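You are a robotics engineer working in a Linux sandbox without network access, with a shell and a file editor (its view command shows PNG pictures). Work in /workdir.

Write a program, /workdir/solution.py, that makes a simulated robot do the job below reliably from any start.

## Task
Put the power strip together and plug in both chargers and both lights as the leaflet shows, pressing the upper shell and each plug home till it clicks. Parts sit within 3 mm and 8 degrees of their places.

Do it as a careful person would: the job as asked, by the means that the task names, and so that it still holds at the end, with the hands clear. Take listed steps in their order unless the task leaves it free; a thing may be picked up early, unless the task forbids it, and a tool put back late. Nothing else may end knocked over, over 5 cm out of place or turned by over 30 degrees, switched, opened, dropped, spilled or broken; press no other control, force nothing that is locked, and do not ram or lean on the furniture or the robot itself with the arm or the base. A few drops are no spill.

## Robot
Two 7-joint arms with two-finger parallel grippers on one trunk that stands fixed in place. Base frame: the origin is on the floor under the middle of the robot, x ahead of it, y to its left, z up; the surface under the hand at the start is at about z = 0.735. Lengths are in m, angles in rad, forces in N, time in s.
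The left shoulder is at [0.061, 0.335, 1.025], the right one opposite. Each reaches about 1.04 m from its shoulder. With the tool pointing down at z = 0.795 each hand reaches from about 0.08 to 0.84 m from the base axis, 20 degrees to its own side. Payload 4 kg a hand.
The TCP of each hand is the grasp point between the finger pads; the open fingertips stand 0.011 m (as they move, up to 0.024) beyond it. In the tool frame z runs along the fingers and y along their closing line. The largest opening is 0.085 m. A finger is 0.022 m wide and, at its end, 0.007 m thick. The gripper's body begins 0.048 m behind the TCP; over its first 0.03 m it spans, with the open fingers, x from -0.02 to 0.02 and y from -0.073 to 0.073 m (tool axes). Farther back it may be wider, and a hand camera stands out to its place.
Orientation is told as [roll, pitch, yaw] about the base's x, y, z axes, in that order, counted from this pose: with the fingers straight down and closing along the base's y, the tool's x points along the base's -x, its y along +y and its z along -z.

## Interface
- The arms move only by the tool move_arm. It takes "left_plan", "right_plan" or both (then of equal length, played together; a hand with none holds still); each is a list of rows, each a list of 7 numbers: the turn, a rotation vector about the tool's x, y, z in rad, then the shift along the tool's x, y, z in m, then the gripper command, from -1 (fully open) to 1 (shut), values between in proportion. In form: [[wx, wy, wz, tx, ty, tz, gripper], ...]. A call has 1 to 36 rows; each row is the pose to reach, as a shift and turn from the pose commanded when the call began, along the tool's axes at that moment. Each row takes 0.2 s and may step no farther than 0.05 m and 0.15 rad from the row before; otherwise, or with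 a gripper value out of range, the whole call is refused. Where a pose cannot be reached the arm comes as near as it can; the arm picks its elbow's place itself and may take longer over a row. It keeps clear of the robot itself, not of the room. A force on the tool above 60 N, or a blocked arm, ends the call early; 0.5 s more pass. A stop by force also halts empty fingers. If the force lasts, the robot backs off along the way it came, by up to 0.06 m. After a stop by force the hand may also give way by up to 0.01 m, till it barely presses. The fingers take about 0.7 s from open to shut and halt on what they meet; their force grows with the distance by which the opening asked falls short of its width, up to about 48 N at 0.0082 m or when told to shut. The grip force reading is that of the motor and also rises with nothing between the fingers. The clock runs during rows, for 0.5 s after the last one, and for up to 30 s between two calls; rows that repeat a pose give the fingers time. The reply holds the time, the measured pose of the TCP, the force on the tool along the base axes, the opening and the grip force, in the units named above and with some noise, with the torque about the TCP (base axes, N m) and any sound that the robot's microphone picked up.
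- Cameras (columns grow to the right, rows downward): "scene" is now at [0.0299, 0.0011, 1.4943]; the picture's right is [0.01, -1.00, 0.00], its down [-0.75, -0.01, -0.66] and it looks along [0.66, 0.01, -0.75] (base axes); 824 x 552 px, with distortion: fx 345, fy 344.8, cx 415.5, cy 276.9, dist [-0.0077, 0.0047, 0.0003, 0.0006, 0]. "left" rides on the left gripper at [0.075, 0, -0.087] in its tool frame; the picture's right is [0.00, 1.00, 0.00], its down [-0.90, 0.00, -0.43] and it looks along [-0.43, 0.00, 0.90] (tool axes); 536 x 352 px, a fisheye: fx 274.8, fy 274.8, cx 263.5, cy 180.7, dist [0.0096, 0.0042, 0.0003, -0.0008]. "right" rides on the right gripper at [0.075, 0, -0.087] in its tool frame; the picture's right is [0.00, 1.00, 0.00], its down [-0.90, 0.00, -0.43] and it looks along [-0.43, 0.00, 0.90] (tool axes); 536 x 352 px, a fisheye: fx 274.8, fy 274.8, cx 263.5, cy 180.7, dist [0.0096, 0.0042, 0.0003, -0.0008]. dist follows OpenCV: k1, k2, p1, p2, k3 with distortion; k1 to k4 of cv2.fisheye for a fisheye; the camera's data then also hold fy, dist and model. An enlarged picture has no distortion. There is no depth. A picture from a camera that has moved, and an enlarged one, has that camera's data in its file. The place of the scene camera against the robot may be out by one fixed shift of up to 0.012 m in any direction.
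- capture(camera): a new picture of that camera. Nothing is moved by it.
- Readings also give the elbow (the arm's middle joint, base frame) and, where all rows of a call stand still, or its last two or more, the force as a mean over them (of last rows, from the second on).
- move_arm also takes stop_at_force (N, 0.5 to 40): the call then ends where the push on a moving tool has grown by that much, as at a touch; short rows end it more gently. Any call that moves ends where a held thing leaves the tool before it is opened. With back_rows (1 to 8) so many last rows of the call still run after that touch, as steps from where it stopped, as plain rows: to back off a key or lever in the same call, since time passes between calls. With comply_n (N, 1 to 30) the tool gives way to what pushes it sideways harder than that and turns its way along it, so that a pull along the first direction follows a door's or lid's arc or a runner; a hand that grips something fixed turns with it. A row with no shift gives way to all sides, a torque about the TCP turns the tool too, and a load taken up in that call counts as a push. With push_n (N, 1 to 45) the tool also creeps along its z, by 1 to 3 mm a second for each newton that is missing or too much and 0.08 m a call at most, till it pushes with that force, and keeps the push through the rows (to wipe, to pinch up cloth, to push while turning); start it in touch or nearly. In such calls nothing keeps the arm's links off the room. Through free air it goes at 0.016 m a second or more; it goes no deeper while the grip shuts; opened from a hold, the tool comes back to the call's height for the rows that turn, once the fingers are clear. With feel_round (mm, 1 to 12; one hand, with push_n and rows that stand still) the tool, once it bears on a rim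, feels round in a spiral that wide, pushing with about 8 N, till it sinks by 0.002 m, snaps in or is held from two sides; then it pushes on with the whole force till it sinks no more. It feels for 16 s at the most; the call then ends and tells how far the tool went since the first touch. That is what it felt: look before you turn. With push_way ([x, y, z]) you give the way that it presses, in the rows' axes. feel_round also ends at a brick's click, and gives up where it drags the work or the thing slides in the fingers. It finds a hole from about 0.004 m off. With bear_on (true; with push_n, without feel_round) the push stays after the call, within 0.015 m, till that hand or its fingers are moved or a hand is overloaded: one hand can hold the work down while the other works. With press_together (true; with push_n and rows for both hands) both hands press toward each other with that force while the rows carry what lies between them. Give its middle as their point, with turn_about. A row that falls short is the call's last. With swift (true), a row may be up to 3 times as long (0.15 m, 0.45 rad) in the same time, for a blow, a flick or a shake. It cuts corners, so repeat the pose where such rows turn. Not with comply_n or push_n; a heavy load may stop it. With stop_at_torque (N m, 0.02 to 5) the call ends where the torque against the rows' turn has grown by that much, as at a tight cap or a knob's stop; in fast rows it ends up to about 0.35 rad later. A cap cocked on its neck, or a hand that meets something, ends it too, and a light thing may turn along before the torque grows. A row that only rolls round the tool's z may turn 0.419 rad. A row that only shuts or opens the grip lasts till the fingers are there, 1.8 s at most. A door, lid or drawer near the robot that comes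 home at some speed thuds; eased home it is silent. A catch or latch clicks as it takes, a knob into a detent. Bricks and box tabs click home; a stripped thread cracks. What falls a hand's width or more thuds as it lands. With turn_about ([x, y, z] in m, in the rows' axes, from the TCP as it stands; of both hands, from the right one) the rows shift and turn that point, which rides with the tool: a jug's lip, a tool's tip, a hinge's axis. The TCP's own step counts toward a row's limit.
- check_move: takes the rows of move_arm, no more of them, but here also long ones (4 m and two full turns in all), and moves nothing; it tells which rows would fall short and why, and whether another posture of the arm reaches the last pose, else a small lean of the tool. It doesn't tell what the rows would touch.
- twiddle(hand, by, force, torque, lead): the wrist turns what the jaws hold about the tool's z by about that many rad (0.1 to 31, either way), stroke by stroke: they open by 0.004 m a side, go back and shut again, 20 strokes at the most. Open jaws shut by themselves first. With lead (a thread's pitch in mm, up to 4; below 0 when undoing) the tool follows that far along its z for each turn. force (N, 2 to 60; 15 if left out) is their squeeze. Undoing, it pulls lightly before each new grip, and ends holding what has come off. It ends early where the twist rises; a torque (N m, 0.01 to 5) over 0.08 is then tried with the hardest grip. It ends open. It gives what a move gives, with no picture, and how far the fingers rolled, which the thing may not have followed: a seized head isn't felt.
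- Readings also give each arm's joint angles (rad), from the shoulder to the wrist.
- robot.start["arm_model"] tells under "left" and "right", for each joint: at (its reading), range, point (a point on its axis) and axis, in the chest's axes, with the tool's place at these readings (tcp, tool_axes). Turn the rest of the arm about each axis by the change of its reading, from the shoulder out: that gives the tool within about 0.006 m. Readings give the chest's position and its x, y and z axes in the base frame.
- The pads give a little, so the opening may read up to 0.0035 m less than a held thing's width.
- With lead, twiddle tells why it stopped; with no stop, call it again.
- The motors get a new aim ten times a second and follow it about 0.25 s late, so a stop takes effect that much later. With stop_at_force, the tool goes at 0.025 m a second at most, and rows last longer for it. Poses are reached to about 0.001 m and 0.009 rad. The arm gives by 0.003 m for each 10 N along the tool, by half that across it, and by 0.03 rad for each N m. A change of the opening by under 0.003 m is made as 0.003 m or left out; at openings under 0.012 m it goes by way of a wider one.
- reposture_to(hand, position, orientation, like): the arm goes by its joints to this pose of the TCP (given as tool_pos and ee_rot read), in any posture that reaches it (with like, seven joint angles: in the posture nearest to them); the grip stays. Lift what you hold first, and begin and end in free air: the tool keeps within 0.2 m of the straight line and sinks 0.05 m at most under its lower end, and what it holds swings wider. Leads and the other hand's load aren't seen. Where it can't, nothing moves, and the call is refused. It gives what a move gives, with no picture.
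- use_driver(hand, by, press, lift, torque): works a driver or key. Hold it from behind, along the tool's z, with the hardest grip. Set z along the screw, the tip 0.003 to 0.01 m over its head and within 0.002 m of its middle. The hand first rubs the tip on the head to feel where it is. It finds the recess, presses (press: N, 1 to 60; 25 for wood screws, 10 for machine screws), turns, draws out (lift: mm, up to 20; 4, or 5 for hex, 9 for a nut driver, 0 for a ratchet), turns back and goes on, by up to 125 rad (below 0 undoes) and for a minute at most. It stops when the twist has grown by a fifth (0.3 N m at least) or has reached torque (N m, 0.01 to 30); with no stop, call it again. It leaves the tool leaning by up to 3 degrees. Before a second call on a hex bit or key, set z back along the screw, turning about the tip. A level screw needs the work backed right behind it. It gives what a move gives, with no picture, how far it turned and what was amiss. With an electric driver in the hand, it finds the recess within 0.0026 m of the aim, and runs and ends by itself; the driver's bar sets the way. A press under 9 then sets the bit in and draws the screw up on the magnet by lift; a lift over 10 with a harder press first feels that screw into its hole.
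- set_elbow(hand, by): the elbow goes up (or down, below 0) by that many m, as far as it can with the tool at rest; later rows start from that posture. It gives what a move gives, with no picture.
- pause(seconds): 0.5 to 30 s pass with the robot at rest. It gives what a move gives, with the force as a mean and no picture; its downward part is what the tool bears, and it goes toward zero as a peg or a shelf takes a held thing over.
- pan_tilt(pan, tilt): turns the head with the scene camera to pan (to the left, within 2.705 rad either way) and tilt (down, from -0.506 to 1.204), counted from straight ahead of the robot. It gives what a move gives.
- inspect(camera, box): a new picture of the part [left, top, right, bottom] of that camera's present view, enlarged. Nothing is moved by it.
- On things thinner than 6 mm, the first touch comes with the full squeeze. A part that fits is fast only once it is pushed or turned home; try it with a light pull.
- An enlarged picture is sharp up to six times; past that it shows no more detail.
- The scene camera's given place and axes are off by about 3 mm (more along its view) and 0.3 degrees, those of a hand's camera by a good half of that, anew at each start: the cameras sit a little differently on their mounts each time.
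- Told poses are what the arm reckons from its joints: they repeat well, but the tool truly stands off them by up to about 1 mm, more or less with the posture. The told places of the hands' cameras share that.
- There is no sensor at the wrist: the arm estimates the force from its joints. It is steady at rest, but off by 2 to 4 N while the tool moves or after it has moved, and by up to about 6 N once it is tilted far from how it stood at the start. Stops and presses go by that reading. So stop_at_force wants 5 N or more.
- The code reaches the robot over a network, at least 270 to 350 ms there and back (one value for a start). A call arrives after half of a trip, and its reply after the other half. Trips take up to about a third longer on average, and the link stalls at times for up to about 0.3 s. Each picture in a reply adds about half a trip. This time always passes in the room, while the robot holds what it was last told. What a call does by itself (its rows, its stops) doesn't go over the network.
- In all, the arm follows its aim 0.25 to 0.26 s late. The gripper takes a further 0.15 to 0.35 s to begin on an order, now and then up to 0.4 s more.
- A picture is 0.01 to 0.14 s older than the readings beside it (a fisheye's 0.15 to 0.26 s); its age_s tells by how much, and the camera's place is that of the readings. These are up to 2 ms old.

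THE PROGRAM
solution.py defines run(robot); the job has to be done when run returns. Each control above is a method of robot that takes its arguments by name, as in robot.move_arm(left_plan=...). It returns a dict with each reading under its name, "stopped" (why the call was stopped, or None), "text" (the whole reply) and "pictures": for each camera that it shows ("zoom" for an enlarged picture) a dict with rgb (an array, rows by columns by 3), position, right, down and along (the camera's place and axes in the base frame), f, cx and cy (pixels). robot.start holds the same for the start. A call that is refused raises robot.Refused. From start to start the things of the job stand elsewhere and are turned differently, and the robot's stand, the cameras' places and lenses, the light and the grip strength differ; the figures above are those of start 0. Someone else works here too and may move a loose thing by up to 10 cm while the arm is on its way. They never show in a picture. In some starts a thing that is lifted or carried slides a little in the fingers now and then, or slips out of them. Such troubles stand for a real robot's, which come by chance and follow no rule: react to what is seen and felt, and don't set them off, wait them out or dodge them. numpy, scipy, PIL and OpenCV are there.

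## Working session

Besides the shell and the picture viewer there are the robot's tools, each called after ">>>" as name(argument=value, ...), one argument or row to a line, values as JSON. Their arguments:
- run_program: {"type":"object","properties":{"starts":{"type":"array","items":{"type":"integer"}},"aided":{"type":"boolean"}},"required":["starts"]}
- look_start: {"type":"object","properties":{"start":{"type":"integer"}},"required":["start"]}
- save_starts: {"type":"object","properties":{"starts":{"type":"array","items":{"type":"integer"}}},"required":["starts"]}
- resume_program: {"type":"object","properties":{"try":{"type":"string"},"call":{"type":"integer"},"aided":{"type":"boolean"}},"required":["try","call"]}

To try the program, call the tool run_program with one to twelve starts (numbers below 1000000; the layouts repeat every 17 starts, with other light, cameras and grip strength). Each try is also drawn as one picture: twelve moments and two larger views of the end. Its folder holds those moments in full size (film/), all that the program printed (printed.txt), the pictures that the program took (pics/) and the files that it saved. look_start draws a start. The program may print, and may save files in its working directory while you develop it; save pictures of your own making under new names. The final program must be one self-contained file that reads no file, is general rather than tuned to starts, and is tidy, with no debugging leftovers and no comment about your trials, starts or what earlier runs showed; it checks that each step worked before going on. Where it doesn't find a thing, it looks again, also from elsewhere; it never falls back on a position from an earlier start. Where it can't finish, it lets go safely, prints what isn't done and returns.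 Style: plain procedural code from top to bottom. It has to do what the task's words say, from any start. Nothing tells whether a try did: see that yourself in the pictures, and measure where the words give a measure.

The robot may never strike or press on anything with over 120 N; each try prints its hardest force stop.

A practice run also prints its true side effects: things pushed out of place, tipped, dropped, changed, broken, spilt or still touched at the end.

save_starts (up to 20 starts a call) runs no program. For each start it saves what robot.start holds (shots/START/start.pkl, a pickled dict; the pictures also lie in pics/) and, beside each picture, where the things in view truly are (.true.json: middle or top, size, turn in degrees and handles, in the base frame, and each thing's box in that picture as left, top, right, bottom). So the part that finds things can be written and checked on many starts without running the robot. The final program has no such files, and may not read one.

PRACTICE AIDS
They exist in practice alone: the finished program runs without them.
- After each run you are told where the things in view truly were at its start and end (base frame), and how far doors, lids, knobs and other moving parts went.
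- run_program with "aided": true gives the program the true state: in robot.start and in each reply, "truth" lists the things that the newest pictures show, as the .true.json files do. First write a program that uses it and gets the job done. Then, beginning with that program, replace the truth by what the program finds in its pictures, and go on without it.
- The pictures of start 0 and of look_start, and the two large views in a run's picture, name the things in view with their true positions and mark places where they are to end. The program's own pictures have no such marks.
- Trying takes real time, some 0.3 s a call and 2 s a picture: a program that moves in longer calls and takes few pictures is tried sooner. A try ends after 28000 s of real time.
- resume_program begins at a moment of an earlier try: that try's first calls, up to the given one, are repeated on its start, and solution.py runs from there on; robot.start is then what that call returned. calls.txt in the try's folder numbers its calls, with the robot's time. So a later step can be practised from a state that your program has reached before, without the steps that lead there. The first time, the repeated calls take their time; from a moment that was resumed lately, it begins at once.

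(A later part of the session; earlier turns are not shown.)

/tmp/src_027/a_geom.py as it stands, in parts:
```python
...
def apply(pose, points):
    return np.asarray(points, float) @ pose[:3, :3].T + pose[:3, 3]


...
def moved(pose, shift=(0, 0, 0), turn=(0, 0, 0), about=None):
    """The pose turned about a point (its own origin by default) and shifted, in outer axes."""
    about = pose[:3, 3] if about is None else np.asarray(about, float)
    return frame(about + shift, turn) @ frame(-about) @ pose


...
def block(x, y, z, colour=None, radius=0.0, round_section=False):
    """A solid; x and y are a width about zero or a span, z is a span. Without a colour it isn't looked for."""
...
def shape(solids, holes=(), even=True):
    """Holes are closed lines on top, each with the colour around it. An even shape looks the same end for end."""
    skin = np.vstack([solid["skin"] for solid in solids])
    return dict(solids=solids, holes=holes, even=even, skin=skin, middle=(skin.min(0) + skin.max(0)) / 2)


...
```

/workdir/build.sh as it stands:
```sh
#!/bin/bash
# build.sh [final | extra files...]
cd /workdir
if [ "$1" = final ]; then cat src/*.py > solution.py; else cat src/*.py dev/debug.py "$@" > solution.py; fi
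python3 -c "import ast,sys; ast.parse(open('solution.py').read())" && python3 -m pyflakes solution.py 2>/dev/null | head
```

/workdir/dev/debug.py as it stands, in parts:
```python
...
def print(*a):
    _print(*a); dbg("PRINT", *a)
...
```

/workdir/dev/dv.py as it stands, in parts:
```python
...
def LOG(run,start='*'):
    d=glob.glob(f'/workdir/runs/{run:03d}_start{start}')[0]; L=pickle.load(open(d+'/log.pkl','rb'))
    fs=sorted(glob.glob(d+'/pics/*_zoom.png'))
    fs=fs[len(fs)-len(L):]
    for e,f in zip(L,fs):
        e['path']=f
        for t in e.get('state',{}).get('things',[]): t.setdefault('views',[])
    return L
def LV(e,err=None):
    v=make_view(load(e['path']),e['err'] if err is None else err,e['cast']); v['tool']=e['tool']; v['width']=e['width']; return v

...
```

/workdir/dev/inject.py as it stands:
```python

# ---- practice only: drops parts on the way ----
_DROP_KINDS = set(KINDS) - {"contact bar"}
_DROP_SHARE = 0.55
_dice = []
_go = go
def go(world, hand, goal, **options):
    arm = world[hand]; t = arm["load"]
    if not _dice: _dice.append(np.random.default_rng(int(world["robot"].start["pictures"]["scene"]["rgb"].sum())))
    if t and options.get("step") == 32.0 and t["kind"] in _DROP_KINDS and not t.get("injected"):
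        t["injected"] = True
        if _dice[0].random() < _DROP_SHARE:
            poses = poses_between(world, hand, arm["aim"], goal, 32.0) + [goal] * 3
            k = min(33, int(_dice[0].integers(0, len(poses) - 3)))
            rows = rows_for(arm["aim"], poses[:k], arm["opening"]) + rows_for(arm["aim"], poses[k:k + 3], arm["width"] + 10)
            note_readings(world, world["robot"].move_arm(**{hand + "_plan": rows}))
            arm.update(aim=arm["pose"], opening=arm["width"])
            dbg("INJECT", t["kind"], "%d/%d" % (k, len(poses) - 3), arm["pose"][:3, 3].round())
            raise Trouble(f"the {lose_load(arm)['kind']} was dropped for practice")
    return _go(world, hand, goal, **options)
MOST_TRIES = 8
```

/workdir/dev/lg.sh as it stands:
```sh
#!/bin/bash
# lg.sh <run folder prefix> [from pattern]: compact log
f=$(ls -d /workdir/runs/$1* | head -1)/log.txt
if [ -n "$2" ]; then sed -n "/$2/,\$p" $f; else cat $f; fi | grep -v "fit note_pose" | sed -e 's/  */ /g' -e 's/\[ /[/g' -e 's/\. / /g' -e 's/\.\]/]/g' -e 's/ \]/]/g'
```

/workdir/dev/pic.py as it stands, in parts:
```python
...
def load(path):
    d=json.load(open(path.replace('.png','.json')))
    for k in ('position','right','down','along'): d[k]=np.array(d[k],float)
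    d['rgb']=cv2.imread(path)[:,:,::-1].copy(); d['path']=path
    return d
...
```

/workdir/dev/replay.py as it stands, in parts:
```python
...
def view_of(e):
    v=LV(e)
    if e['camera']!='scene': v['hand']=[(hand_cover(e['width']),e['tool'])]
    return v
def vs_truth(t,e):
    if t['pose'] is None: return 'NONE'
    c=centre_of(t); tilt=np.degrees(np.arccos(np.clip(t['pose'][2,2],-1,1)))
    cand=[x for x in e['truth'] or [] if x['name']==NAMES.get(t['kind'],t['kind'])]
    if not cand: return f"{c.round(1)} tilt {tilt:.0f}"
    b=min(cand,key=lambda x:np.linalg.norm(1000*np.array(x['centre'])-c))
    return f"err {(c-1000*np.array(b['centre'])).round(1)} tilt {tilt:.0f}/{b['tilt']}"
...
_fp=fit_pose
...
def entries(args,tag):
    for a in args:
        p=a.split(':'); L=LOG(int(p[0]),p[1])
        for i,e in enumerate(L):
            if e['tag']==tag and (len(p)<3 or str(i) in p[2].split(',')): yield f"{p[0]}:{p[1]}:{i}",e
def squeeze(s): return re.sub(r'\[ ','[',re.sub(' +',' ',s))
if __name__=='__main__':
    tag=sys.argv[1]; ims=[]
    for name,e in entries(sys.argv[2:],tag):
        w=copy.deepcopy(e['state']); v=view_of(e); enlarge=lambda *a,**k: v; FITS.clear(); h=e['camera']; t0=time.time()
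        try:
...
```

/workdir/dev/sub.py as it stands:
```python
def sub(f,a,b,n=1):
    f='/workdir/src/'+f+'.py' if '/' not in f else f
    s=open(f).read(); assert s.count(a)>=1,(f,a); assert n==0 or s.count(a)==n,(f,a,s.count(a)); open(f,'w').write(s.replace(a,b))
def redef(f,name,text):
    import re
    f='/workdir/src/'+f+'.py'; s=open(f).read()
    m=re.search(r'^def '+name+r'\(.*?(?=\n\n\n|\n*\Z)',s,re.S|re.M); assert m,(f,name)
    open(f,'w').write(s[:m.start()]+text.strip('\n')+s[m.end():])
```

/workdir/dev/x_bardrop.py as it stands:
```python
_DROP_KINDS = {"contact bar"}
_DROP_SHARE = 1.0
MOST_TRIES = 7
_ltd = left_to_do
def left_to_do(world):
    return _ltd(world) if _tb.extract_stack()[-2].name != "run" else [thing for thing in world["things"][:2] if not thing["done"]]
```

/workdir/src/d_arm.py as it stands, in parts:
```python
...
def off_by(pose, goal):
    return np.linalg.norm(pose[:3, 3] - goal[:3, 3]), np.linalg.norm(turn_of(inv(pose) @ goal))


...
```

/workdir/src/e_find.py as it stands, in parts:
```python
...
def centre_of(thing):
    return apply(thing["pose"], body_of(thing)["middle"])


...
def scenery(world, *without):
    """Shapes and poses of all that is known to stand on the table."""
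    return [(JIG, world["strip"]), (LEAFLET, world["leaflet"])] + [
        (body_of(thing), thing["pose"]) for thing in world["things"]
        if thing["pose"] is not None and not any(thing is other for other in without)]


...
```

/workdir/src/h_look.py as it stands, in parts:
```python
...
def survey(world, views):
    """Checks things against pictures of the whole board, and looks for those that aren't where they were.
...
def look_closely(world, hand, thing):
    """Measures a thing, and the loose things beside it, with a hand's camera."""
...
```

```bash
cd /workdir && cat > dev/t_reg.py <<'E'
# t_reg.py close|survey run:start... : prints only bad results
exec(open('/workdir/dev/replay.py').read().split("if __name__")[0])
def bad(t,e,lim):
    s=vs_truth(t,e)
    m=re.match(r'err \[(.*)\] tilt (\d+)/(\d+)',s)
    if not m: return s
    err=np.linalg.norm([float(x) for x in m[1].split()])
    return s if err>lim or abs(int(m[2])-int(m[3]))>2*lim else None
mode=sys.argv[1]; n=0; t0=time.time()
if mode=='close':
    for name,e in entries(sys.argv[2:],'look_closely'):
        w=copy.deepcopy(e['state']); v=view_of(e); enlarge=lambda *a,**k: v; n+=1
        who,kind,p0,_=e['fits'][0]
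        t=min([t for t in w['things'] if t['kind']==kind and t['pose'] is not None],key=lambda t:off_by(t['pose'],p0)[0])
        try:
            look_closely(w,e['camera'],t)
            if bad(t,e,3): print(squeeze(f"{name} {kind} {bad(t,e,3)}"))
        except Trouble as x: print(name,'TROUBLE',x)
else:
    for a in sys.argv[2:]:
        p=a.split(':'); L=LOG(int(p[0]),p[1])
        idx=[i for i,e in enumerate(L) if e['tag']=='scene_views'][::2]
        for i in idx:
            if len(p)>2 and str(i) not in p[2].split(','): continue
            if i<3:
                w=copy.deepcopy(L[9]['state'])
                for t in w['things']: t.update(pose=None); t.pop('last',None)
            else: w=copy.deepcopy(L[i]['state'])
            vs=[LV(L[j],w['scene']['mount_error']) for j in (i,i+1)]; n+=1
            before={id(t):t['pose'] for t in w['things']}; survey(w,vs); e=dict(truth=(L[i]['truth'] or [])+(L[i+1]['truth'] or []))
            for t in w['things']:
                if (t['pose'] is None or t['pose'] is not before[id(t)]) and bad(t,e,7): print(squeeze(f"{a}:{i} {t['kind']} {bad(t,e,7)}"))
print(mode,n,'cases %.0fs'%(time.time()-t0))
E
A="27:58 27:59 27:61 27:63 27:64 27:65 27:67 27:68 27:69"
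(python3 dev/t_reg.py close $A 27:66:51,54,57,60 27:62:20,21,23,24 27:60:16,19 26:40 26:42 > /tmp/c.txt 2>&1 &) ; python3 dev/t_reg.py survey $A 27:66:1,55 27:62:1,18 27:60:1,14,17 2>&1 | tail -40; cat /tmp/c.txt
```

```text
27:58:1 socket insert err [5.6 -2.8 -4.3] tilt 15/15
27:61:1 night light err [9.4 -2.4 -8.1] tilt 99/99
27:61:1 stick lamp err [5.6 -0.6 -4.6] tilt 0/0
27:63:1 stick lamp err [5.5 -1.6 -4.7] tilt 0/0
27:64:1 stick lamp err [5.4 -0.9 -4.4] tilt 0/0
27:65:1 stick lamp err [5.2 -1.2 -4.7] tilt 0/0
27:67:1 stick lamp err [5.4 -0.8 -4.7] tilt 0/0
27:68:1 pink charger err [6.4 -4.4 -7.5] tilt 76/76
27:66:1,55:1 pink charger err [-10.5 5.6 15.8] tilt 5/90
27:60:1,14,17:14 contact bar err [-11.1 -0.6 20.1] tilt 36/12
27:60:1,14,17:17 contact bar err [-9. -1.3 8.5] tilt 104/63
survey 47 cases 221s
27:65:54 pink charger err [-0.6 -1.8 -6. ] tilt 87/100
27:68:50 TROUBLE the green charger isn't where it was
27:62:23 overload breaker err [4.9 -5.2 -0.1] tilt 90/90
26:40:12 contact bar err [-0.2 -3.2 12.1] tilt 0/0
26:40:21 contact bar err [-0.9 -0.1 3.2] tilt 96/90
26:40:24 contact bar err [-1. -0.1 0.4] tilt 29/44
26:40:27 contact bar err [-1.5 -0.3 2.7] tilt 33/52
26:40:30 contact bar err [-1.1 -0.2 1.6] tilt 32/53
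26:40:33 contact bar err [-0.2 -0.5 1.6] tilt 32/53
26:40:36 contact bar err [-1.9 -1.5 5.6] tilt 35/72
26:42:20 contact bar err [-2.7 0.6 6.7] tilt 0/0
26:42:21 contact bar err [-0.3 0.6 5.2] tilt 0/0
26:42:22 contact bar err [-2.1 0.6 5.7] tilt 0/0
close 179 cases 150s
```

```bash
cd /workdir && python3 - <<'E'
exec(open('/workdir/dev/sub.py').read())
sub('/workdir/dev/inject.py','''and not t.get("injected"):
        t["injected"] = True''','''and t.get("injected", 0) < _DROPS and not (t["kind"] == "contact bar" and arm["width"] > 6):
        t["injected"] = t.get("injected", 0) + 1''')
sub('/workdir/dev/inject.py','_DROP_SHARE = 0.55','_DROP_SHARE = 0.55\n_DROPS = 1')
sub('/workdir/dev/x_bardrop.py','MOST_TRIES = 7','MOST_TRIES = 10\n_DROPS = 2')
E
./build.sh dev/inject.py dev/x_bardrop.py
```

```text
(no output)
```

>>> run_program(
  starts=[40,41,44,45],
  aided=true,
)

```text
start 40: the program ran to its end; ended at 511 s after 157 calls; force stops 0; side effects: none; picture: runs/029_start40/film.png
truly, at the start (base frame, m): brass contact bar middle [0.715, 0.005, 0.751], turned -90.0 degrees; brass contact bar middle [0.775, 0.005, 0.751], turned -90.0 degrees; overload breaker middle [0.58, 0.245, 0.76], turned -84.0 degrees; rocker module middle [0.59, 0.18, 0.761], turned -95.0 degrees; charging module middle [0.67, 0.235, 0.759], turned -86.0 degrees; socket insert middle [0.76, 0.23, 0.759], turned -87.0 degrees; socket insert middle [0.75, 0.15, 0.759], turned -96.0 degrees; socket insert middle [0.863, -0.413, 0.75], turned 130.0 degrees; upper shell middle [0.67, 0.315, 0.759], turned 0.0 degrees; green travel charger middle [0.688, -0.299, 0.756], turned -49.0 degrees; pink travel charger middle [0.845, -0.277, 0.75], turned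 1.0 degrees; orange night light middle [0.654, -0.359, 0.759], turned 103.0 degrees; purple stick lamp middle [0.75, -0.145, 0.777], turned -90.0 degrees; lower shell middle [0.61, -0.01, 0.75], turned -90.0 degrees; blue work board middle [0.67, -0.01, 0.748], turned -90.0 degrees
truly, at the end (base frame, m): brass contact bar middle [0.6, -0.022, 0.755], turned -90.0 degrees; brass contact bar middle [0.619, -0.022, 0.755], turned -90.0 degrees; overload breaker middle [0.58, 0.245, 0.76], turned -84.0 degrees; rocker module middle [0.59, 0.18, 0.761], turned -95.0 degrees; charging module middle [0.67, 0.235, 0.759], turned -86.0 degrees; socket insert middle [0.76, 0.23, 0.759], turned -87.0 degrees; socket insert middle [0.75, 0.15, 0.759], turned -96.0 degrees; socket insert middle [0.863, -0.413, 0.75], turned 130.0 degrees; upper shell middle [0.67, 0.315, 0.759], turned 0.0 degrees; green travel charger middle [0.688, -0.299, 0.756], turned 33.0 degrees; pink travel charger middle [0.845, -0.277, 0.75], turned 1.0 degrees; orange night light middle [0.654, -0.359, 0.759], turned 103.0 degrees; purple stick lamp middle [0.75, -0.145, 0.777], turned -90.0 degrees
Trouble: the contact bar was dropped for practice
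Trouble: the contact bar was dropped for practice
Trouble: the contact bar was dropped for practice
Trouble: the contact bar was dropped for practice
The power strip is together and all four plugs have clicked home.

start 41: the program ran to its end; ended at 671 s after 201 calls; force stops 0; side effects: none; picture: runs/029_start41/film.png
truly, at the start (base frame, m): brass contact bar middle [0.715, 0.055, 0.751], turned -90.0 degrees; brass contact bar middle [0.775, 0.055, 0.751], turned -90.0 degrees; overload breaker middle [0.58, 0.295, 0.76], turned -84.0 degrees; rocker module middle [0.59, 0.23, 0.761], turned -95.0 degrees; charging module middle [0.67, 0.285, 0.759], turned -86.0 degrees; socket insert middle [0.76, 0.28, 0.759], turned -87.0 degrees; socket insert middle [0.75, 0.2, 0.759], turned -96.0 degrees; socket insert middle [0.8, -0.343, 0.754], turned -179.0 degrees; upper shell middle [0.67, 0.365, 0.759], turned 0.0 degrees; green travel charger middle [0.623, -0.268, 0.756], turned 75.0 degrees; pink travel charger middle [0.686, -0.235, 0.756], turned -98.0 degrees; orange night light middle [0.714, -0.326, 0.759], turned 91.0 degrees; purple stick lamp middle [0.75, -0.095, 0.777], turned -90.0 degrees; lower shell middle [0.61, 0.04, 0.75], turned -90.0 degrees
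truly, at the end (base frame, m): brass contact bar middle [0.6, 0.028, 0.755], turned -90.0 degrees; brass contact bar middle [0.62, 0.028, 0.755], turned -90.0 degrees; overload breaker middle [0.58, 0.295, 0.76], turned -84.0 degrees; rocker module middle [0.59, 0.23, 0.761], turned -95.0 degrees; charging module middle [0.67, 0.285, 0.759], turned -86.0 degrees; socket insert middle [0.76, 0.28, 0.759], turned -87.0 degrees; socket insert middle [0.75, 0.2, 0.759], turned -96.0 degrees; socket insert middle [0.8, -0.343, 0.754], turned -179.0 degrees; upper shell middle [0.67, 0.365, 0.759], turned 0.0 degrees; green travel charger middle [0.623, -0.268, 0.756], turned 94.0 degrees; pink travel charger middle [0.686, -0.235, 0.756], turned -117.0 degrees; orange night light middle [0.714, -0.326, 0.759], turned 91.0 degrees; purple stick lamp middle [0.75, -0.095, 0.777], turned -90.0 degrees
Trouble: the contact bar was dropped for practice
Trouble: the fingers didn't close squarely on the contact bar
Trouble: the contact bar was dropped for practice
Trouble: the contact bar was dropped for practice
Trouble: the contact bar was dropped for practice
The power strip is together and all four plugs have clicked home.

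start 44: the program ran to its end; ended at 541 s after 169 calls; force stops 0; side effects: none; picture: runs/029_start44/film.png
truly, at the start (base frame, m): brass contact bar middle [0.715, 0.105, 0.751], turned -90.0 degrees; brass contact bar middle [0.775, 0.105, 0.751], turned -90.0 degrees; overload breaker middle [0.58, 0.345, 0.76], turned -84.0 degrees; rocker module middle [0.59, 0.28, 0.761], turned -95.0 degrees; charging module middle [0.67, 0.335, 0.759], turned -86.0 degrees; socket insert middle [0.76, 0.33, 0.759], turned -87.0 degrees; socket insert middle [0.75, 0.25, 0.759], turned -96.0 degrees; socket insert middle [0.646, -0.279, 0.759], turned -123.0 degrees; upper shell middle [0.67, 0.415, 0.759], turned 0.0 degrees; green travel charger middle [0.792, -0.252, 0.756], turned -100.0 degrees; pink travel charger middle [0.616, -0.209, 0.756], turned -99.0 degrees; orange night light middle [0.736, -0.27, 0.759], turned -69.0 degrees; purple stick lamp middle [0.75, -0.045, 0.777], turned -90.0 degrees; lower shell middle [0.61, 0.09, 0.75], turned -90.0 degrees; blue work board middle [0.67, 0.09, 0.748], turned -90.0 degrees
truly, at the end (base frame, m): brass contact bar middle [0.601, 0.078, 0.755], turned -90.0 degrees; brass contact bar middle [0.62, 0.078, 0.755], turned -90.0 degrees; overload breaker middle [0.58, 0.345, 0.76], turned -84.0 degrees; rocker module middle [0.59, 0.28, 0.761], turned -95.0 degrees; charging module middle [0.67, 0.335, 0.759], turned -86.0 degrees; socket insert middle [0.76, 0.33, 0.759], turned -87.0 degrees; socket insert middle [0.75, 0.25, 0.759], turned -96.0 degrees; socket insert middle [0.646, -0.279, 0.759], turned -123.0 degrees; upper shell middle [0.67, 0.415, 0.759], turned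 0.0 degrees; green travel charger middle [0.792, -0.252, 0.756], turned -107.0 degrees; pink travel charger middle [0.616, -0.209, 0.756], turned -117.0 degrees; orange night light middle [0.736, -0.27, 0.759], turned -69.0 degrees; purple stick lamp middle [0.75, -0.045, 0.777], turned -90.0 degrees
Trouble: the contact bar was dropped for practice
Trouble: the contact bar isn't where it was
Trouble: the fingers didn't close squarely on the contact bar
Trouble: the contact bar was dropped for practice
Trouble: the contact bar was dropped for practice
Trouble: the contact bar was dropped for practice
The power strip is together and all four plugs have clicked home.

start 45: the program ran to its end; ended at 549 s after 166 calls; force stops 0; side effects: none; picture: runs/029_start45/film.png
truly, at the start (base frame, m): brass contact bar middle [0.715, 0.055, 0.751], turned -90.0 degrees; brass contact bar middle [0.775, 0.055, 0.751], turned -90.0 degrees; overload breaker middle [0.58, 0.295, 0.76], turned -84.0 degrees; rocker module middle [0.59, 0.23, 0.761], turned -95.0 degrees; charging module middle [0.67, 0.285, 0.759], turned -86.0 degrees; socket insert middle [0.76, 0.28, 0.759], turned -87.0 degrees; socket insert middle [0.75, 0.2, 0.759], turned -96.0 degrees; socket insert middle [0.576, -0.252, 0.759], turned 119.0 degrees; upper shell middle [0.67, 0.365, 0.759], turned 0.0 degrees; green travel charger middle [0.765, -0.359, 0.747], turned -137.0 degrees; pink travel charger middle [0.847, -0.243, 0.747], turned -78.0 degrees; orange night light middle [0.646, -0.308, 0.759], turned -112.0 degrees; purple stick lamp middle [0.75, -0.095, 0.777], turned -90.0 degrees; lower shell middle [0.61, 0.04, 0.75], turned -90.0 degrees; blue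 work board middle [0.67, 0.04, 0.748], turned -90.0 degrees
truly, at the end (base frame, m): brass contact bar middle [0.715, 0.055, 0.751], turned -90.0 degrees; brass contact bar middle [0.62, 0.022, 0.755], turned -90.0 degrees; overload breaker middle [0.58, 0.295, 0.76], turned -84.0 degrees; rocker module middle [0.59, 0.23, 0.761], turned -95.0 degrees; charging module middle [0.67, 0.285, 0.759], turned -86.0 degrees; socket insert middle [0.76, 0.28, 0.759], turned -87.0 degrees; socket insert middle [0.75, 0.2, 0.759], turned -96.0 degrees; socket insert middle [0.576, -0.252, 0.759], turned 119.0 degrees; upper shell middle [0.67, 0.365, 0.759], turned 0.0 degrees; green travel charger middle [0.765, -0.359, 0.747], turned -137.0 degrees; pink travel charger middle [0.847, -0.243, 0.747], turned -78.0 degrees; orange night light middle [0.646, -0.308, 0.759], turned -112.0 degrees; purple stick lamp middle [0.75, -0.095, 0.777], turned -90.0 degrees
Trouble: the contact bar was dropped for practice
Trouble: the contact bar was dropped for practice
Trouble: the fingers didn't close squarely on the contact bar
Trouble: the fingers didn't close squarely on the contact bar
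Trouble: the fingers didn't close squarely on the contact bar
Trouble: the fingers didn't close squarely on the contact bar
Trouble: the contact bar isn't where it was
Trouble: the fingers didn't close squarely on the contact bar
Not done: contact bar, contact bar.
```

```bash
cd /workdir && for s in 40 41 44 45; do echo "#### $s"; dev/lg.sh 029_start$s "== contact" | grep "INJECT\|LOOK\|PLAN\|PUSH\|PASS\|PRINT.*\(fingers\|where\)\|SEATED\|ELBOW" | awk '/LOOK/{last=$0; next} {if(last!="" && ($0 ~ /PLAN|PRINT/)) print last; last=""; print}' | sed -e 's/contact bar //' -e 's/ [0-9.]*s$//' -e 's/ place yaw.*//' | cut -c1-100; done
```

```text
#### 40
 PLAN l worth -4.9 w3/17 tip [0 0 12] pick yaw 90 lean 35H r727
 #21 t71 l [774.9 19.7 820.3] e [0.3 0.6 -1.3] [4 0 -2] F [0 2 0] w16.8 0N ELBOW 1094 
 #23 t73 l [776.4 20.5 806.7] e [-0.2 0.7 -1.4] [4 0 -3] F [2 1 2] w16.8 0N ELBOW 1084 
 #24 t76 l [776.1 20.2 775.9] e [-0.5 0.4 -0.7] [4 0 -2] F [1 0 2] w16.8 0N ELBOW 1070 8.0 
 #25 t77 l [776.2 20.2 775.9] e [-0.4 0.4 -0.7] [4 0 -3] F [1 0 2] w2.9 34N ELBOW 1070 
 #26 t79 l [776 20.4 820.1] e [-0.6 0.6 -0.6] [6 0 -2] F [0 0 -1] w2.9 35N ELBOW 1089 
INJECT 4/5 [619 -7 821]
 LOOK True [626.4 -25 762.7] tilt 90 /90 err [3.4 -2 5.7]
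 PLAN r STAGE worth -4.2 w14/28 tip [60 3 7] pick yaw -90 lean 0 r624
 PASS l worth -1.6 w3/17 tip [0 0 8] pick yaw 156 lean 46H r521
INJECT 9/19 [580 -3 856]
 LOOK True [551.3 -21.2 745.1] tilt 90 /90 err [0.3 -0.2 0.1] flat
 PLAN l STAGE worth -8.9 w14/28 tip [-60 0 7] pick yaw 100 lean 0 r567
 PASS r worth -1.6 w3/17 tip [0 0 8] pick yaw -156 lean 46H r523
 SEATED True
 PLAN l worth -1.0 w3/17 tip [0 0 10] pick yaw 90 lean 15H r700
INJECT 0/4 [630 -11 822]
 LOOK True [691.6 -0.8 751.1] tilt 2 /0 err [-0.4 -0.8 0.1]
 PLAN r worth -0.4 w3/17 tip [0 0 5] pick yaw -89 lean 2 r706
INJECT 1/3 [600 -22 818]
 LOOK True [606.2 -16.2 756.5] tilt 90 /90 err [-0.8 -0.2 -0.5]
 PLAN None
 PUSH [606 -16 757] left tip [605.5 72.3 757] shift [1 -80 0]
 LOOK True [609.2 -95.5 757.3] tilt 90 /90 err [1.2 -0.5 0.3]
 PLAN r STAGE worth -4.5 w14/28 tip [63 -3 7] pick yaw -89 lean 5H r575
 PASS l worth -2.2 w3/17 tip [0 0 10] pick yaw 22 lean 47H r422
 SEATED True
#### 41
 PLAN l worth -4.4 w3/17 tip [0 0 12] pick yaw 90 lean 35H r724
 #24 t75 l [774.8 69.1 776.9] e [0 0.1 0.5] [0 -2 -2] F [-2 0 2] w17.3 0N ELBOW 1094 8.0 
 #25 t77 l [774.8 69 777] e [0 0 0.6] [0 -2 -2] F [-2 0 2] w2.9 37N ELBOW 1095 
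INJECT 4/5 [620 43 822]
 LOOK True [623.8 30.4 756.7] tilt 90 /90 err [-0.2 0.4 -0.3]
 PLAN None
 PUSH [624 30 757] left tip [622.7 118.9 757] shift [1 -80 -0]
 LOOK True [624.6 -50.1 756.6] tilt 90 /90 err [-1.4 -0.1 -0.4]
 PLAN r STAGE worth -3.9 w14/28 tip [63 -3 7] pick yaw -89 lean 5H r603
 LOOK True [625.6 -47.4 763.3] tilt 90 /90 err [-0.4 2.6 6.3]
PRINT Trouble: the fingers didn't close squarely on the contact bar
 LOOK True [644.8 -60.7 754.7] tilt 73 /78 err [-1.2 -0.7 0.7]
 PLAN r STAGE worth -3.9 w14/28 tip [60 -3 7] pick yaw -120 lean 17 r665
 PASS l worth -2.2 w3/17 tip [0 0 10] pick yaw 22 lean 47H r424
INJECT 6/18 [556 29 866]
 LOOK True [547.8 4.8 750.1] tilt 88 /84 err [0.8 -0.2 0.1]
 PLAN l STAGE worth -5.1 w14/28 tip [66 1 7] pick yaw 35 lean 4L r558
 PASS r worth -1.3 w3/17 tip [0 0 8] pick yaw -178 lean 45L r489
 SEATED True
 PLAN l worth -0.3 w3/17 tip [0 0 8] pick yaw 90 lean 10H r697
INJECT 3/4 [600 33 821]
 LOOK True [606.6 32.3 756.9] tilt 90 /90 err [-0.4 0.3 -0.1]
 PLAN None
 PUSH [607 32 757] left tip [608.6 120.7 757] shift [-2 -80 -0]
 LOOK True [604.1 -47.9 756.7] tilt 90 /90 err [-0.9 0.1 -0.3]
 PLAN r STAGE worth -4.1 w14/28 tip [60 -3 7] pick yaw -92 lean 10H r571
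 PASS l worth -1.9 w3/17 tip [0 0 8] pick yaw 24 lean 46H r402
INJECT 11/19 [571 30 849]
 LOOK True [556.8 29.4 747.1] tilt 97 /94 err [-1.2 0.4 -0.9]
 PLAN None
 PUSH [557 29 747] left tip [570.9 14.4 745] shift [-33 11 -0]
 LOOK True [549.2 32.3 745] tilt 90 /90 err [-0.8 0.3 0] flat
 PLAN r STAGE worth -9.0 w14/28 tip [58 0 7] pick yaw -108 lean 0 r569
 PASS l worth -2.2 w3/17 tip [0 0 10] pick yaw 22 lean 47H r424
 SEATED True
#### 44
 PLAN l worth -3.3 w3/17 tip [12 0 12] pick yaw 90 lean 35H r716
 #24 t74 l [775.3 108.5 776.1] e [-0.7 -0.3 -0.5] [0 2 0] F [0 1 0] w17.3 0N ELBOW 1099 8.0 
 #25 t76 l [775.5 108.7 776.5] e [-0.5 -0.1 -0.1] [2 2 0] F [0 1 0] w2.7 36N ELBOW 1099 
INJECT 4/5 [619 82 821]
 LOOK True [622 79.5 758.2] tilt 96 /90 err [0 1.5 1.2]
 PLAN r STAGE worth -8.0 w14/20 tip [66 0 7] pick yaw -90 lean 6 r642
 LOOK False [622 79.5 758.2] tilt 96 /90 err [0 1.5 1.2]
PRINT Trouble: the isn't where it was
 LOOK True [621.7 79.1 756.9] tilt 90 /90 err [-0.3 1.1 -0.1]
 PLAN r STAGE worth -9.0 w14/28 tip [58 0 7] pick yaw -90 lean 0 r669
 LOOK True [622 81.7 763.7] tilt 90 /90 err [0 3.7 6.7]
PRINT Trouble: the fingers didn't close squarely on the contact bar
 LOOK True [622 78.8 757.1] tilt 90 /90 err [-0 0.8 0.1]
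 PLAN r STAGE worth -9.0 w14/28 tip [58 0 7] pick yaw -90 lean 0 r669
 LOOK True [621.8 82.5 764.6] tilt 90 /90 err [-0.2 4.5 7.6]
 PLAN r STAGE worth -3.8 w14/28 tip [58 -3 7] pick yaw -90 lean 10H r643
 PASS l worth -2.1 w3/17 tip [0 0 10] pick yaw 22 lean 47H r423
INJECT 12/18 [599 76 842]
 LOOK True [551.8 66 745] tilt 90 /90 err [-0.2 1 -0] flat
 PLAN l STAGE worth -9.1 w14/28 tip [-58 0 7] pick yaw 91 lean 0 r538
 PASS r worth -2.2 w3/17 tip [0 0 10] pick yaw -22 lean 47H r423
 SEATED True
 PLAN l worth 0.1 w3/17 tip [0 0 7] pick yaw 90 lean 0 r697
INJECT 0/4 [629 86 820]
 LOOK True [673.6 94.6 750.8] tilt 0 /0 err [-0.4 0.6 -0.2] flat
 PLAN l worth 0.1 w3/17 tip [0 0 7] pick yaw 89 lean 0 r662
INJECT 2/3 [600 78 821]
 LOOK True [610 80.3 768.9] tilt 19 /0 err [-0 1.3 5.9]
 PLAN l worth -0.9 w3/17 tip [0 0 8] pick yaw 91 lean 19H r695
 LOOK True [608.6 80 760.8] tilt 14 /0 err [-1.4 1 -2.2]
 PLAN l worth -6.8 w3/17 tip [-48 0 11] pick yaw 90 lean 14 r668
 SEATED True
#### 45
 PLAN l worth -4.1 w3/17 tip [0 0 12] pick yaw 90 lean 35H r722
 #24 t72 l [775.2 70.7 776] e [0.2 0.7 -0.6] [0 4 0] F [0 2 3] w16.5 0N ELBOW 1091 8.0 
 #25 t74 l [775.2 70.8 776.2] e [0.2 0.8 -0.4] [0 4 0] F [0 2 2] w2.8 41N ELBOW 1091 
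INJECT 3/5 [619 44 821]
 LOOK True [643.8 32 751.1] tilt 0 /1 err [-1.2 -0 -1.9] flat
 PLAN None
 PUSH [644 32 751] left tip [644.2 120.5 748.9] shift [-0 -80 -0]
 LOOK True [644.6 -48 754.1] tilt 2 /0 err [-0.4 1 0.1]
 PLAN r worth -2.7 w3/17 tip [0 0 11] pick yaw -90 lean 2 r665
 LOOK True [644.5 -48.5 751] tilt 0 /0 err [-0.5 0.5 -3] flat
 PLAN r worth -4.2 w3/17 tip [60 0 8] pick yaw -90 lean 5L r642
INJECT 1/3 [619 -29 821]
 LOOK True [618.2 23.2 757.9] tilt 17 /17 err [0.2 0.2 0.9]
 PLAN l worth -4.3 w3/17 tip [24 0 11] pick yaw 90 lean 17 r564
 LOOK True [617.7 23.1 757.8] tilt 18 /17 err [-0.3 0.1 0.8]
PRINT Trouble: the fingers didn't close squarely on the contact bar
 LOOK True [617 23.4 754.5] tilt 0 /8 err [-2 0.4 -2.5]
 PLAN l worth -2.6 w3/17 tip [0 0 11] pick yaw 90 lean 5H r630
 LOOK True [618.1 16.2 762.9] tilt 0 /8 err [-0.9 -6.8 5.9]
 PLAN l worth 0.1 w3/17 tip [0 0 7] pick yaw 90 lean 0 r648
 LOOK True [618 18.3 761.5] tilt 0 /8 err [-1 -4.7 4.5]
PRINT Trouble: the fingers didn't close squarely on the contact bar
 LOOK True [617.3 22.7 754.2] tilt 0 /12 err [-1.7 0.7 -0.8]
 PLAN l worth -2.7 w3/17 tip [0 0 11] pick yaw 90 lean 0 r644
 LOOK True [617.5 22.8 754.8] tilt 0 /12 err [-1.5 0.8 -0.2]
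PRINT Trouble: the fingers didn't close squarely on the contact bar
 LOOK True [621.9 14.4 764.4] tilt 18 /11 err [2.9 -8.6 9.4]
 PLAN l worth -1.7 w3/17 tip [0 0 11] pick yaw 93 lean 26H r697
 LOOK True [619.8 23.1 757.8] tilt 16 /11 err [0.8 0.1 2.8]
 PLAN l worth -6.3 w3/17 tip [12 0 11] pick yaw 91 lean 18H r715
 LOOK True [622.6 22.9 768.4] tilt 13 /11 err [3.6 -0.1 13.4]
 PLAN l worth -0.4 w3/17 tip [0 0 8] pick yaw 91 lean 14H r698
 LOOK True [620.2 23.8 757.7] tilt 9 /11 err [1.2 0.8 2.7]
 PLAN l worth -1.6 w3/17 tip [0 0 11] pick yaw 90 lean 9 r692
 LOOK True [620.3 23.6 755.4] tilt 8 /11 err [1.3 0.6 0.4]
PRINT Trouble: the fingers didn't close squarely on the contact bar
 LOOK False [621.2 23 755.1] tilt 0 /12 err [1.2 0 0.1]
PRINT Trouble: the isn't where it was
 LOOK True [623 10.7 769.4] tilt 17 /12 err [3 -12.3 14.4]
 PLAN r worth -0.6 w3/17 tip [0 0 8] pick yaw -92 lean 23H r700
 LOOK True [620.6 23.1 754.4] tilt 0 /12 err [0.6 0.1 -0.6]
 PLAN r worth -2.7 w3/17 tip [0 0 11] pick yaw -90 lean 0 r670
 LOOK True [620.5 30 761.3] tilt 0 /12 err [0.5 7 6.3]
 PLAN l worth 0.1 w3/17 tip [0 0 7] pick yaw 90 lean 0 r643
 LOOK True [620.8 30.6 765.3] tilt 0 /12 err [0.8 7.6 10.3]
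PRINT Trouble: the fingers didn't close squarely on the contact bar
 LOOK True [621.9 25.7 764] tilt 23 /12 err [1.9 2.7 9]
 PLAN l worth -3.6 w3/17 tip [0 0 11] pick yaw 93 lean 28H r720
 LOOK True [619.6 24.7 758] tilt 22 /12 err [-0.4 1.7 3]
 PLAN r worth -7.2 w3/17 tip [60 0 11] pick yaw -93 lean 25H r717
 LOOK True [618.5 22.9 754.8] tilt 18 /12 err [-1.5 -0.1 -0.2]
 PLAN None
 PUSH [618 23 755] left tip [618.3 111.4 757] shift [0 -80 0]
```

```bash
cd /workdir; dev/lg.sh 029_start45 "INJECT contact bar 1" | grep -v "fit judge\|SURVEY" | cut -c1-130 | sed -n 6,46p; python3 -c "
import pickle; L=pickle.load(open('/workdir/runs/029_start45/log.pkl','rb')); print([x for x in L[-1]['truth'] if 'bar' in x['name']])"; dev/lg.sh 029_start41 | grep -B12 "close squarely" | grep -v "fit judge" | cut -c1-130
```

```text
 #57 pic 19 scene f 1265 scene_views
 #58 t203 l [608.6 17.8 849.9] e [-0.7 -0.7 -0.2] [-2 5 -2] F [0 1 1] w85.1 0N 
 #59 pic 20 left f 462 look_closely
 LOOK contact bar True [615.9 23.9 766.2] tilt 22 /17 err [-2.1 0.9 9.2] 3.6s
 #60 t211 l [621.9 20.8 850.1] e [-0.4 -0.6 0.5] [-5 -1 -4] F [0 1 1] w85.1 0N 
 #61 pic 21 left f 529 look_closely
 AGREED 2 moved 5.3 mm 0.08 rad
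 LOOK contact bar True [618.2 23.2 757.9] tilt 17 /17 err [0.2 0.2 0.9] 5.2s
 PLAN contact bar l worth -4.3 w3/17 tip [24 0 11] pick yaw 90 lean 17 r564 place yaw 90 lean 0 r654 0.4s
 #63 t221 l [609.6 0.4 831.5] e [-0.1 -0.1 0.2] [-1 2 0] F [-1 2 2] w17.1 0N 
 #64 pic 22 left f 553 look_closely
 AGREED 3 moved 0.2 mm 0.01 rad
 LOOK contact bar True [617.7 23.1 757.8] tilt 18 /17 err [-0.3 0.1 0.8] 7.6s
 #65 t230 l [608.7 0.1 817.4] e [-0.3 -0.3 -0.4] [1 0 1] F [0 1 -1] w17.1 0N 
 #66 t232 l [608.6 -0.1 786.1] e [-0.4 -0.5 -0.2] [1 0 1] F [0 3 3] w17.1 0N 8.0 
 #67 t234 l [608.6 0 786.8] e [-0.4 -0.4 0.5] [0 0 1] F [0 4 3] w0.0 33N STOP row 1 (left hand): the held thing left the tool; the
 #68 t235 l [608.5 0.2 786.8] e [-0.5 -0.2 0.5] [1 0 2] F [0 4 2] w16.8 0N 
PRINT Trouble: the fingers didn't close squarely on the contact bar
 #69 t237 l [608.4 0 818.2] e [-0.6 -0.4 0.4] [1 0 2] F [-1 2 -1] w16.8 0N 
 #70 t240 l [378.5 479.5 1000.1] e [-1.5 -0.5 0.1] [-4 1 3] F [1 0 0] w16.8 0N 
== contact bar (call 70)
 #71 t244 l [612.6 17.4 840.8] e [-0.2 -0.9 -0.5] [-1 -1 -1] F [1 2 0] w85.1 0N 
 #72 pic 23 left f 454 look_closely
 LOOK contact bar True [618.7 16.1 763.5] tilt 19 /8 err [-0.3 -6.9 6.5] 4.0s
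 #73 t252 l [622.9 11.1 847] e [-0.2 0.2 0.1] [-3 0 -1] F [-1 0 -3] w85.1 0N 
 #74 pic 24 left f 612 look_closely
 AGREED 2 moved 3.4 mm 0.05 rad
 LOOK contact bar True [617 23.4 754.5] tilt 0 /8 err [-2 0.4 -2.5] 4.7s
 PLAN contact bar l worth -2.6 w3/17 tip [0 0 11] pick yaw 90 lean 5H r630 place yaw 90 lean 5H r629 0.4s
 #76 t260 l [617.2 25.4 828] e [0.1 -0.2 -0.1] [0 2 1] F [0 1 1] w16.8 0N 
 #77 pic 25 left f 506 look_closely
 AGREED 1 moved 0.0 mm 0.00 rad
 LOOK contact bar True [618.1 16.2 762.9] tilt 0 /8 err [-0.9 -6.8 5.9] 4.5s
 PLAN contact bar l worth 0.1 w3/17 tip [0 0 7] pick yaw 90 lean 0 r648 place yaw 90 lean 0 r642 0.7s
 #79 t268 l [618.1 16 832.6] e [-0 -0.2 0.2] [3 3 1] F [0 2 0] w16.8 0N 
 #80 pic 26 left f 494 look_closely
 AGREED 2 moved 15.6 mm 3.14 rad
 LOOK contact bar True [618 18.3 761.5] tilt 0 /8 err [-1 -4.7 4.5] 4.4s
 #81 t274 l [618 18.6 816.8] e [0 0.3 -0.7] [3 3 2] F [-1 2 1] w16.8 0N 
 #82 t276 l [618.5 18.1 785.8] e [0.5 -0.2 -0.2] [5 3 2] F [1 2 1] w16.8 0N 8.0 
 #83 t278 l [618.1 18.1 786.3] e [0.1 -0.2 0.3] [3 -5 2] F [-1 2 1] w0.0 37N 
[{'name': 'brass contact bar', 'centre': [0.715, 0.055, 0.751], 'size': [0.147, 0.003, 0.014], 'yaw': -90.0, 'tilt': 0, 'foot_top_z': [0.744, 0.757]}, {'name': 'brass contact bar', 'centre': [0.62, 0.023, 0.755], 'size': [0.147, 0.003, 0.014], 'yaw': -90.0, 'tilt': 12, 'foot_top_z': [0.748, 0.762]}]
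 AGREED 3 moved 6.1 mm 0.11 rad
 LOOK contact bar True [625.6 -47.4 763.3] tilt 90 /90 err [-0.4 2.6 6.3] 5.1s
 #47 t177 r [627.3 -112.9 815.9] e [0.4 -0.3 -0.9] [-3 2 -6] F [-1 2 0] w28.2 0N 
 #48 t180 r [627 -112.3 785.2] e [0.1 0.3 -0.1] [-3 2 -6] F [0 1 0] w28.2 0N 8.0 
 #49 t181 r [627.3 -112.8 781.1] e [0.4 -0.2 -0.2] [-3 0 -7] F [0 1 -1] w28.2 0N 8.0 
 #50 t182 r [627.3 -112.8 781.2] e [0.4 -0.2 0.1] [-1 0 -7] F [0 1 0] w28.2 0N 
 #51 t185 r [627.3 -112.8 781.5] e [0.4 -0.2 0.4] [-3 0 2] F [0 1 0] w5.1 0N 
 #52 t186 r [627.3 -112.8 781.6] e [0.4 -0.2 0.5] [-3 0 2] F [0 1 0] w27.2 0N 
PRINT Trouble: the fingers didn't close squarely on the contact bar
```

```bash
cd /workdir && grep -h -A4 "PASS" runs/029_start4[014]/log.txt | grep -o "w[0-9.]* [0-9]*N" | head -8 | tr '\n' ' '; echo; cat > dev/t_bar2.py <<'E'
exec(open('/workdir/dev/replay.py').read().split("if __name__")[0])
# depth bias of single-view bar fits for model variants
cases=[]
for name,e in entries(['29:40','29:41','29:44','29:45','26:40','26:42','27:60'],'look_closely'):
    if not e['fits'] or e['fits'][0][1]!='contact bar': continue
    f=[x for x in e['fits'] if x[1]=='contact bar'][-1][3]; c=apply(f,(0,0,7))
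    cand=[x for x in e['truth'] if 'bar' in x['name']]
    if not cand: continue
    b=min(cand,key=lambda x:np.linalg.norm(1000*np.array(x['centre'])-c)); T=1000*np.array(b['centre'])
    tilt=np.degrees(np.arccos(abs(f[2,2])))
    if np.linalg.norm(T-c)>16 or abs(tilt-min(b['tilt'],180-b['tilt']))>4 or 5<b['tilt']<85: continue
    w=e['state']; t=min([t for t in w['things'][:2] if t['pose'] is not None],key=lambda t:np.linalg.norm(centre_of(t)-T))
    cases.append((view_of(e),moved(f,T-c),T,b['tilt']>45,scenery(w,t),e['width']>80))
print(len(cases))
for th,lo,hi in ((2.85,.5,13.5),(3,0,13.5),(3,0,13.8),(3.2,0,13.8),(3.2,0,14.1)):
    body=shape([block(147,th,(lo,hi),'brass')]); R={}
    for v,p,T,flat,oth,wide in cases:
        q,sc,sup=_fp(body,p,[v],(4,4,6,10,10,10),oth,(3,1.5,1,.8))
        R.setdefault((flat,wide),[]).append(((apply(q,(0,0,7))-T)@v['pose'][:3,2],sup))
    print(th,lo,hi,' | '.join('%s%s n%d %.1f+-%.1f sup %.0f'%('flat' if k[0] else 'up','W' if k[1] else '',len(r),np.mean(r,0)[0],np.std(r,0)[0],np.mean(r,0)[1]) for k,r in sorted(R.items())))
E
python3 dev/t_bar2.py; python3 - <<'E'
import pickle,glob
for d in sorted(glob.glob('/workdir/runs/027_start*')):
    L=pickle.load(open(d+'/log.pkl','rb')); s=[]
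    for e in L:
        if e['tag'] in('seated',):
            s.append('/'.join(str(x['tilt']) for x in e['truth'] if 'bar' in x['name'] and x['centre'][0]<0.64))
    print(d[-2:],' '.join(s),end=' || ')
E
```

```text
w13.7 28N w13.7 27N w16.8 0N w13.7 33N w13.7 33N w17.3 0N w13.7 32N w13.7 32N 
53
2.85 0.5 13.5 up n19 0.4+-0.8 sup 133 | upW n9 0.4+-1.1 sup 160 | flat n10 -4.3+-4.6 sup 150 | flatW n15 -0.8+-3.4 sup 126
3 0 13.5 up n19 1.3+-1.2 sup 131 | upW n9 1.3+-1.7 sup 153 | flat n10 -0.0+-2.2 sup 143 | flatW n15 0.6+-3.0 sup 116
3 0 13.8 up n19 1.2+-0.9 sup 133 | upW n9 0.8+-0.6 sup 156 | flat n10 2.2+-2.2 sup 109 | flatW n15 1.1+-2.5 sup 109
3.2 0 13.8 up n19 1.8+-1.8 sup 127 | upW n9 1.7+-1.8 sup 147 | flat n10 2.4+-2.3 sup 111 | flatW n15 1.3+-2.5 sup 109
3.2 0 14.1 up n19 2.1+-1.8 sup 129 | upW n9 1.3+-1.8 sup 143 | flat n10 2.1+-7.0 sup 63 | flatW n15 1.6+-2.6 sup 100
58 0 0/0 0/0 0/0 0/0 0/0 0/0 0/0 || 59 0 0/0 0/0 0/0 0/0 0/0 0/0 0/0 || 60 0 43/0 || 61 0 0/0 0/0 0/0 0/0 0/0 0/0 0/0 || 62 0 0/0 || 63 0 0/0 0/0 0/0 0/0 0/0 0/0 0/0 || 64 0 0/0 0/0 0/0 0/0 0/0 0/0 0/0 || 65 0 0/0 0/0 0/0 0/0 0/0 0/0 0/0 || 66 0 0/0 0/0 0/0 0/0 0/0 0/0 0/0 || 67 0 0/0 0/0 0/0 0/0 0/0 0/0 0/0 || 68 0 0/0 0/0 0/0 0/0 0/0 0/0 0/0 || 69 0 0/0 0/0 0/0 0/0 0/0 0/0 0/0 || 
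```

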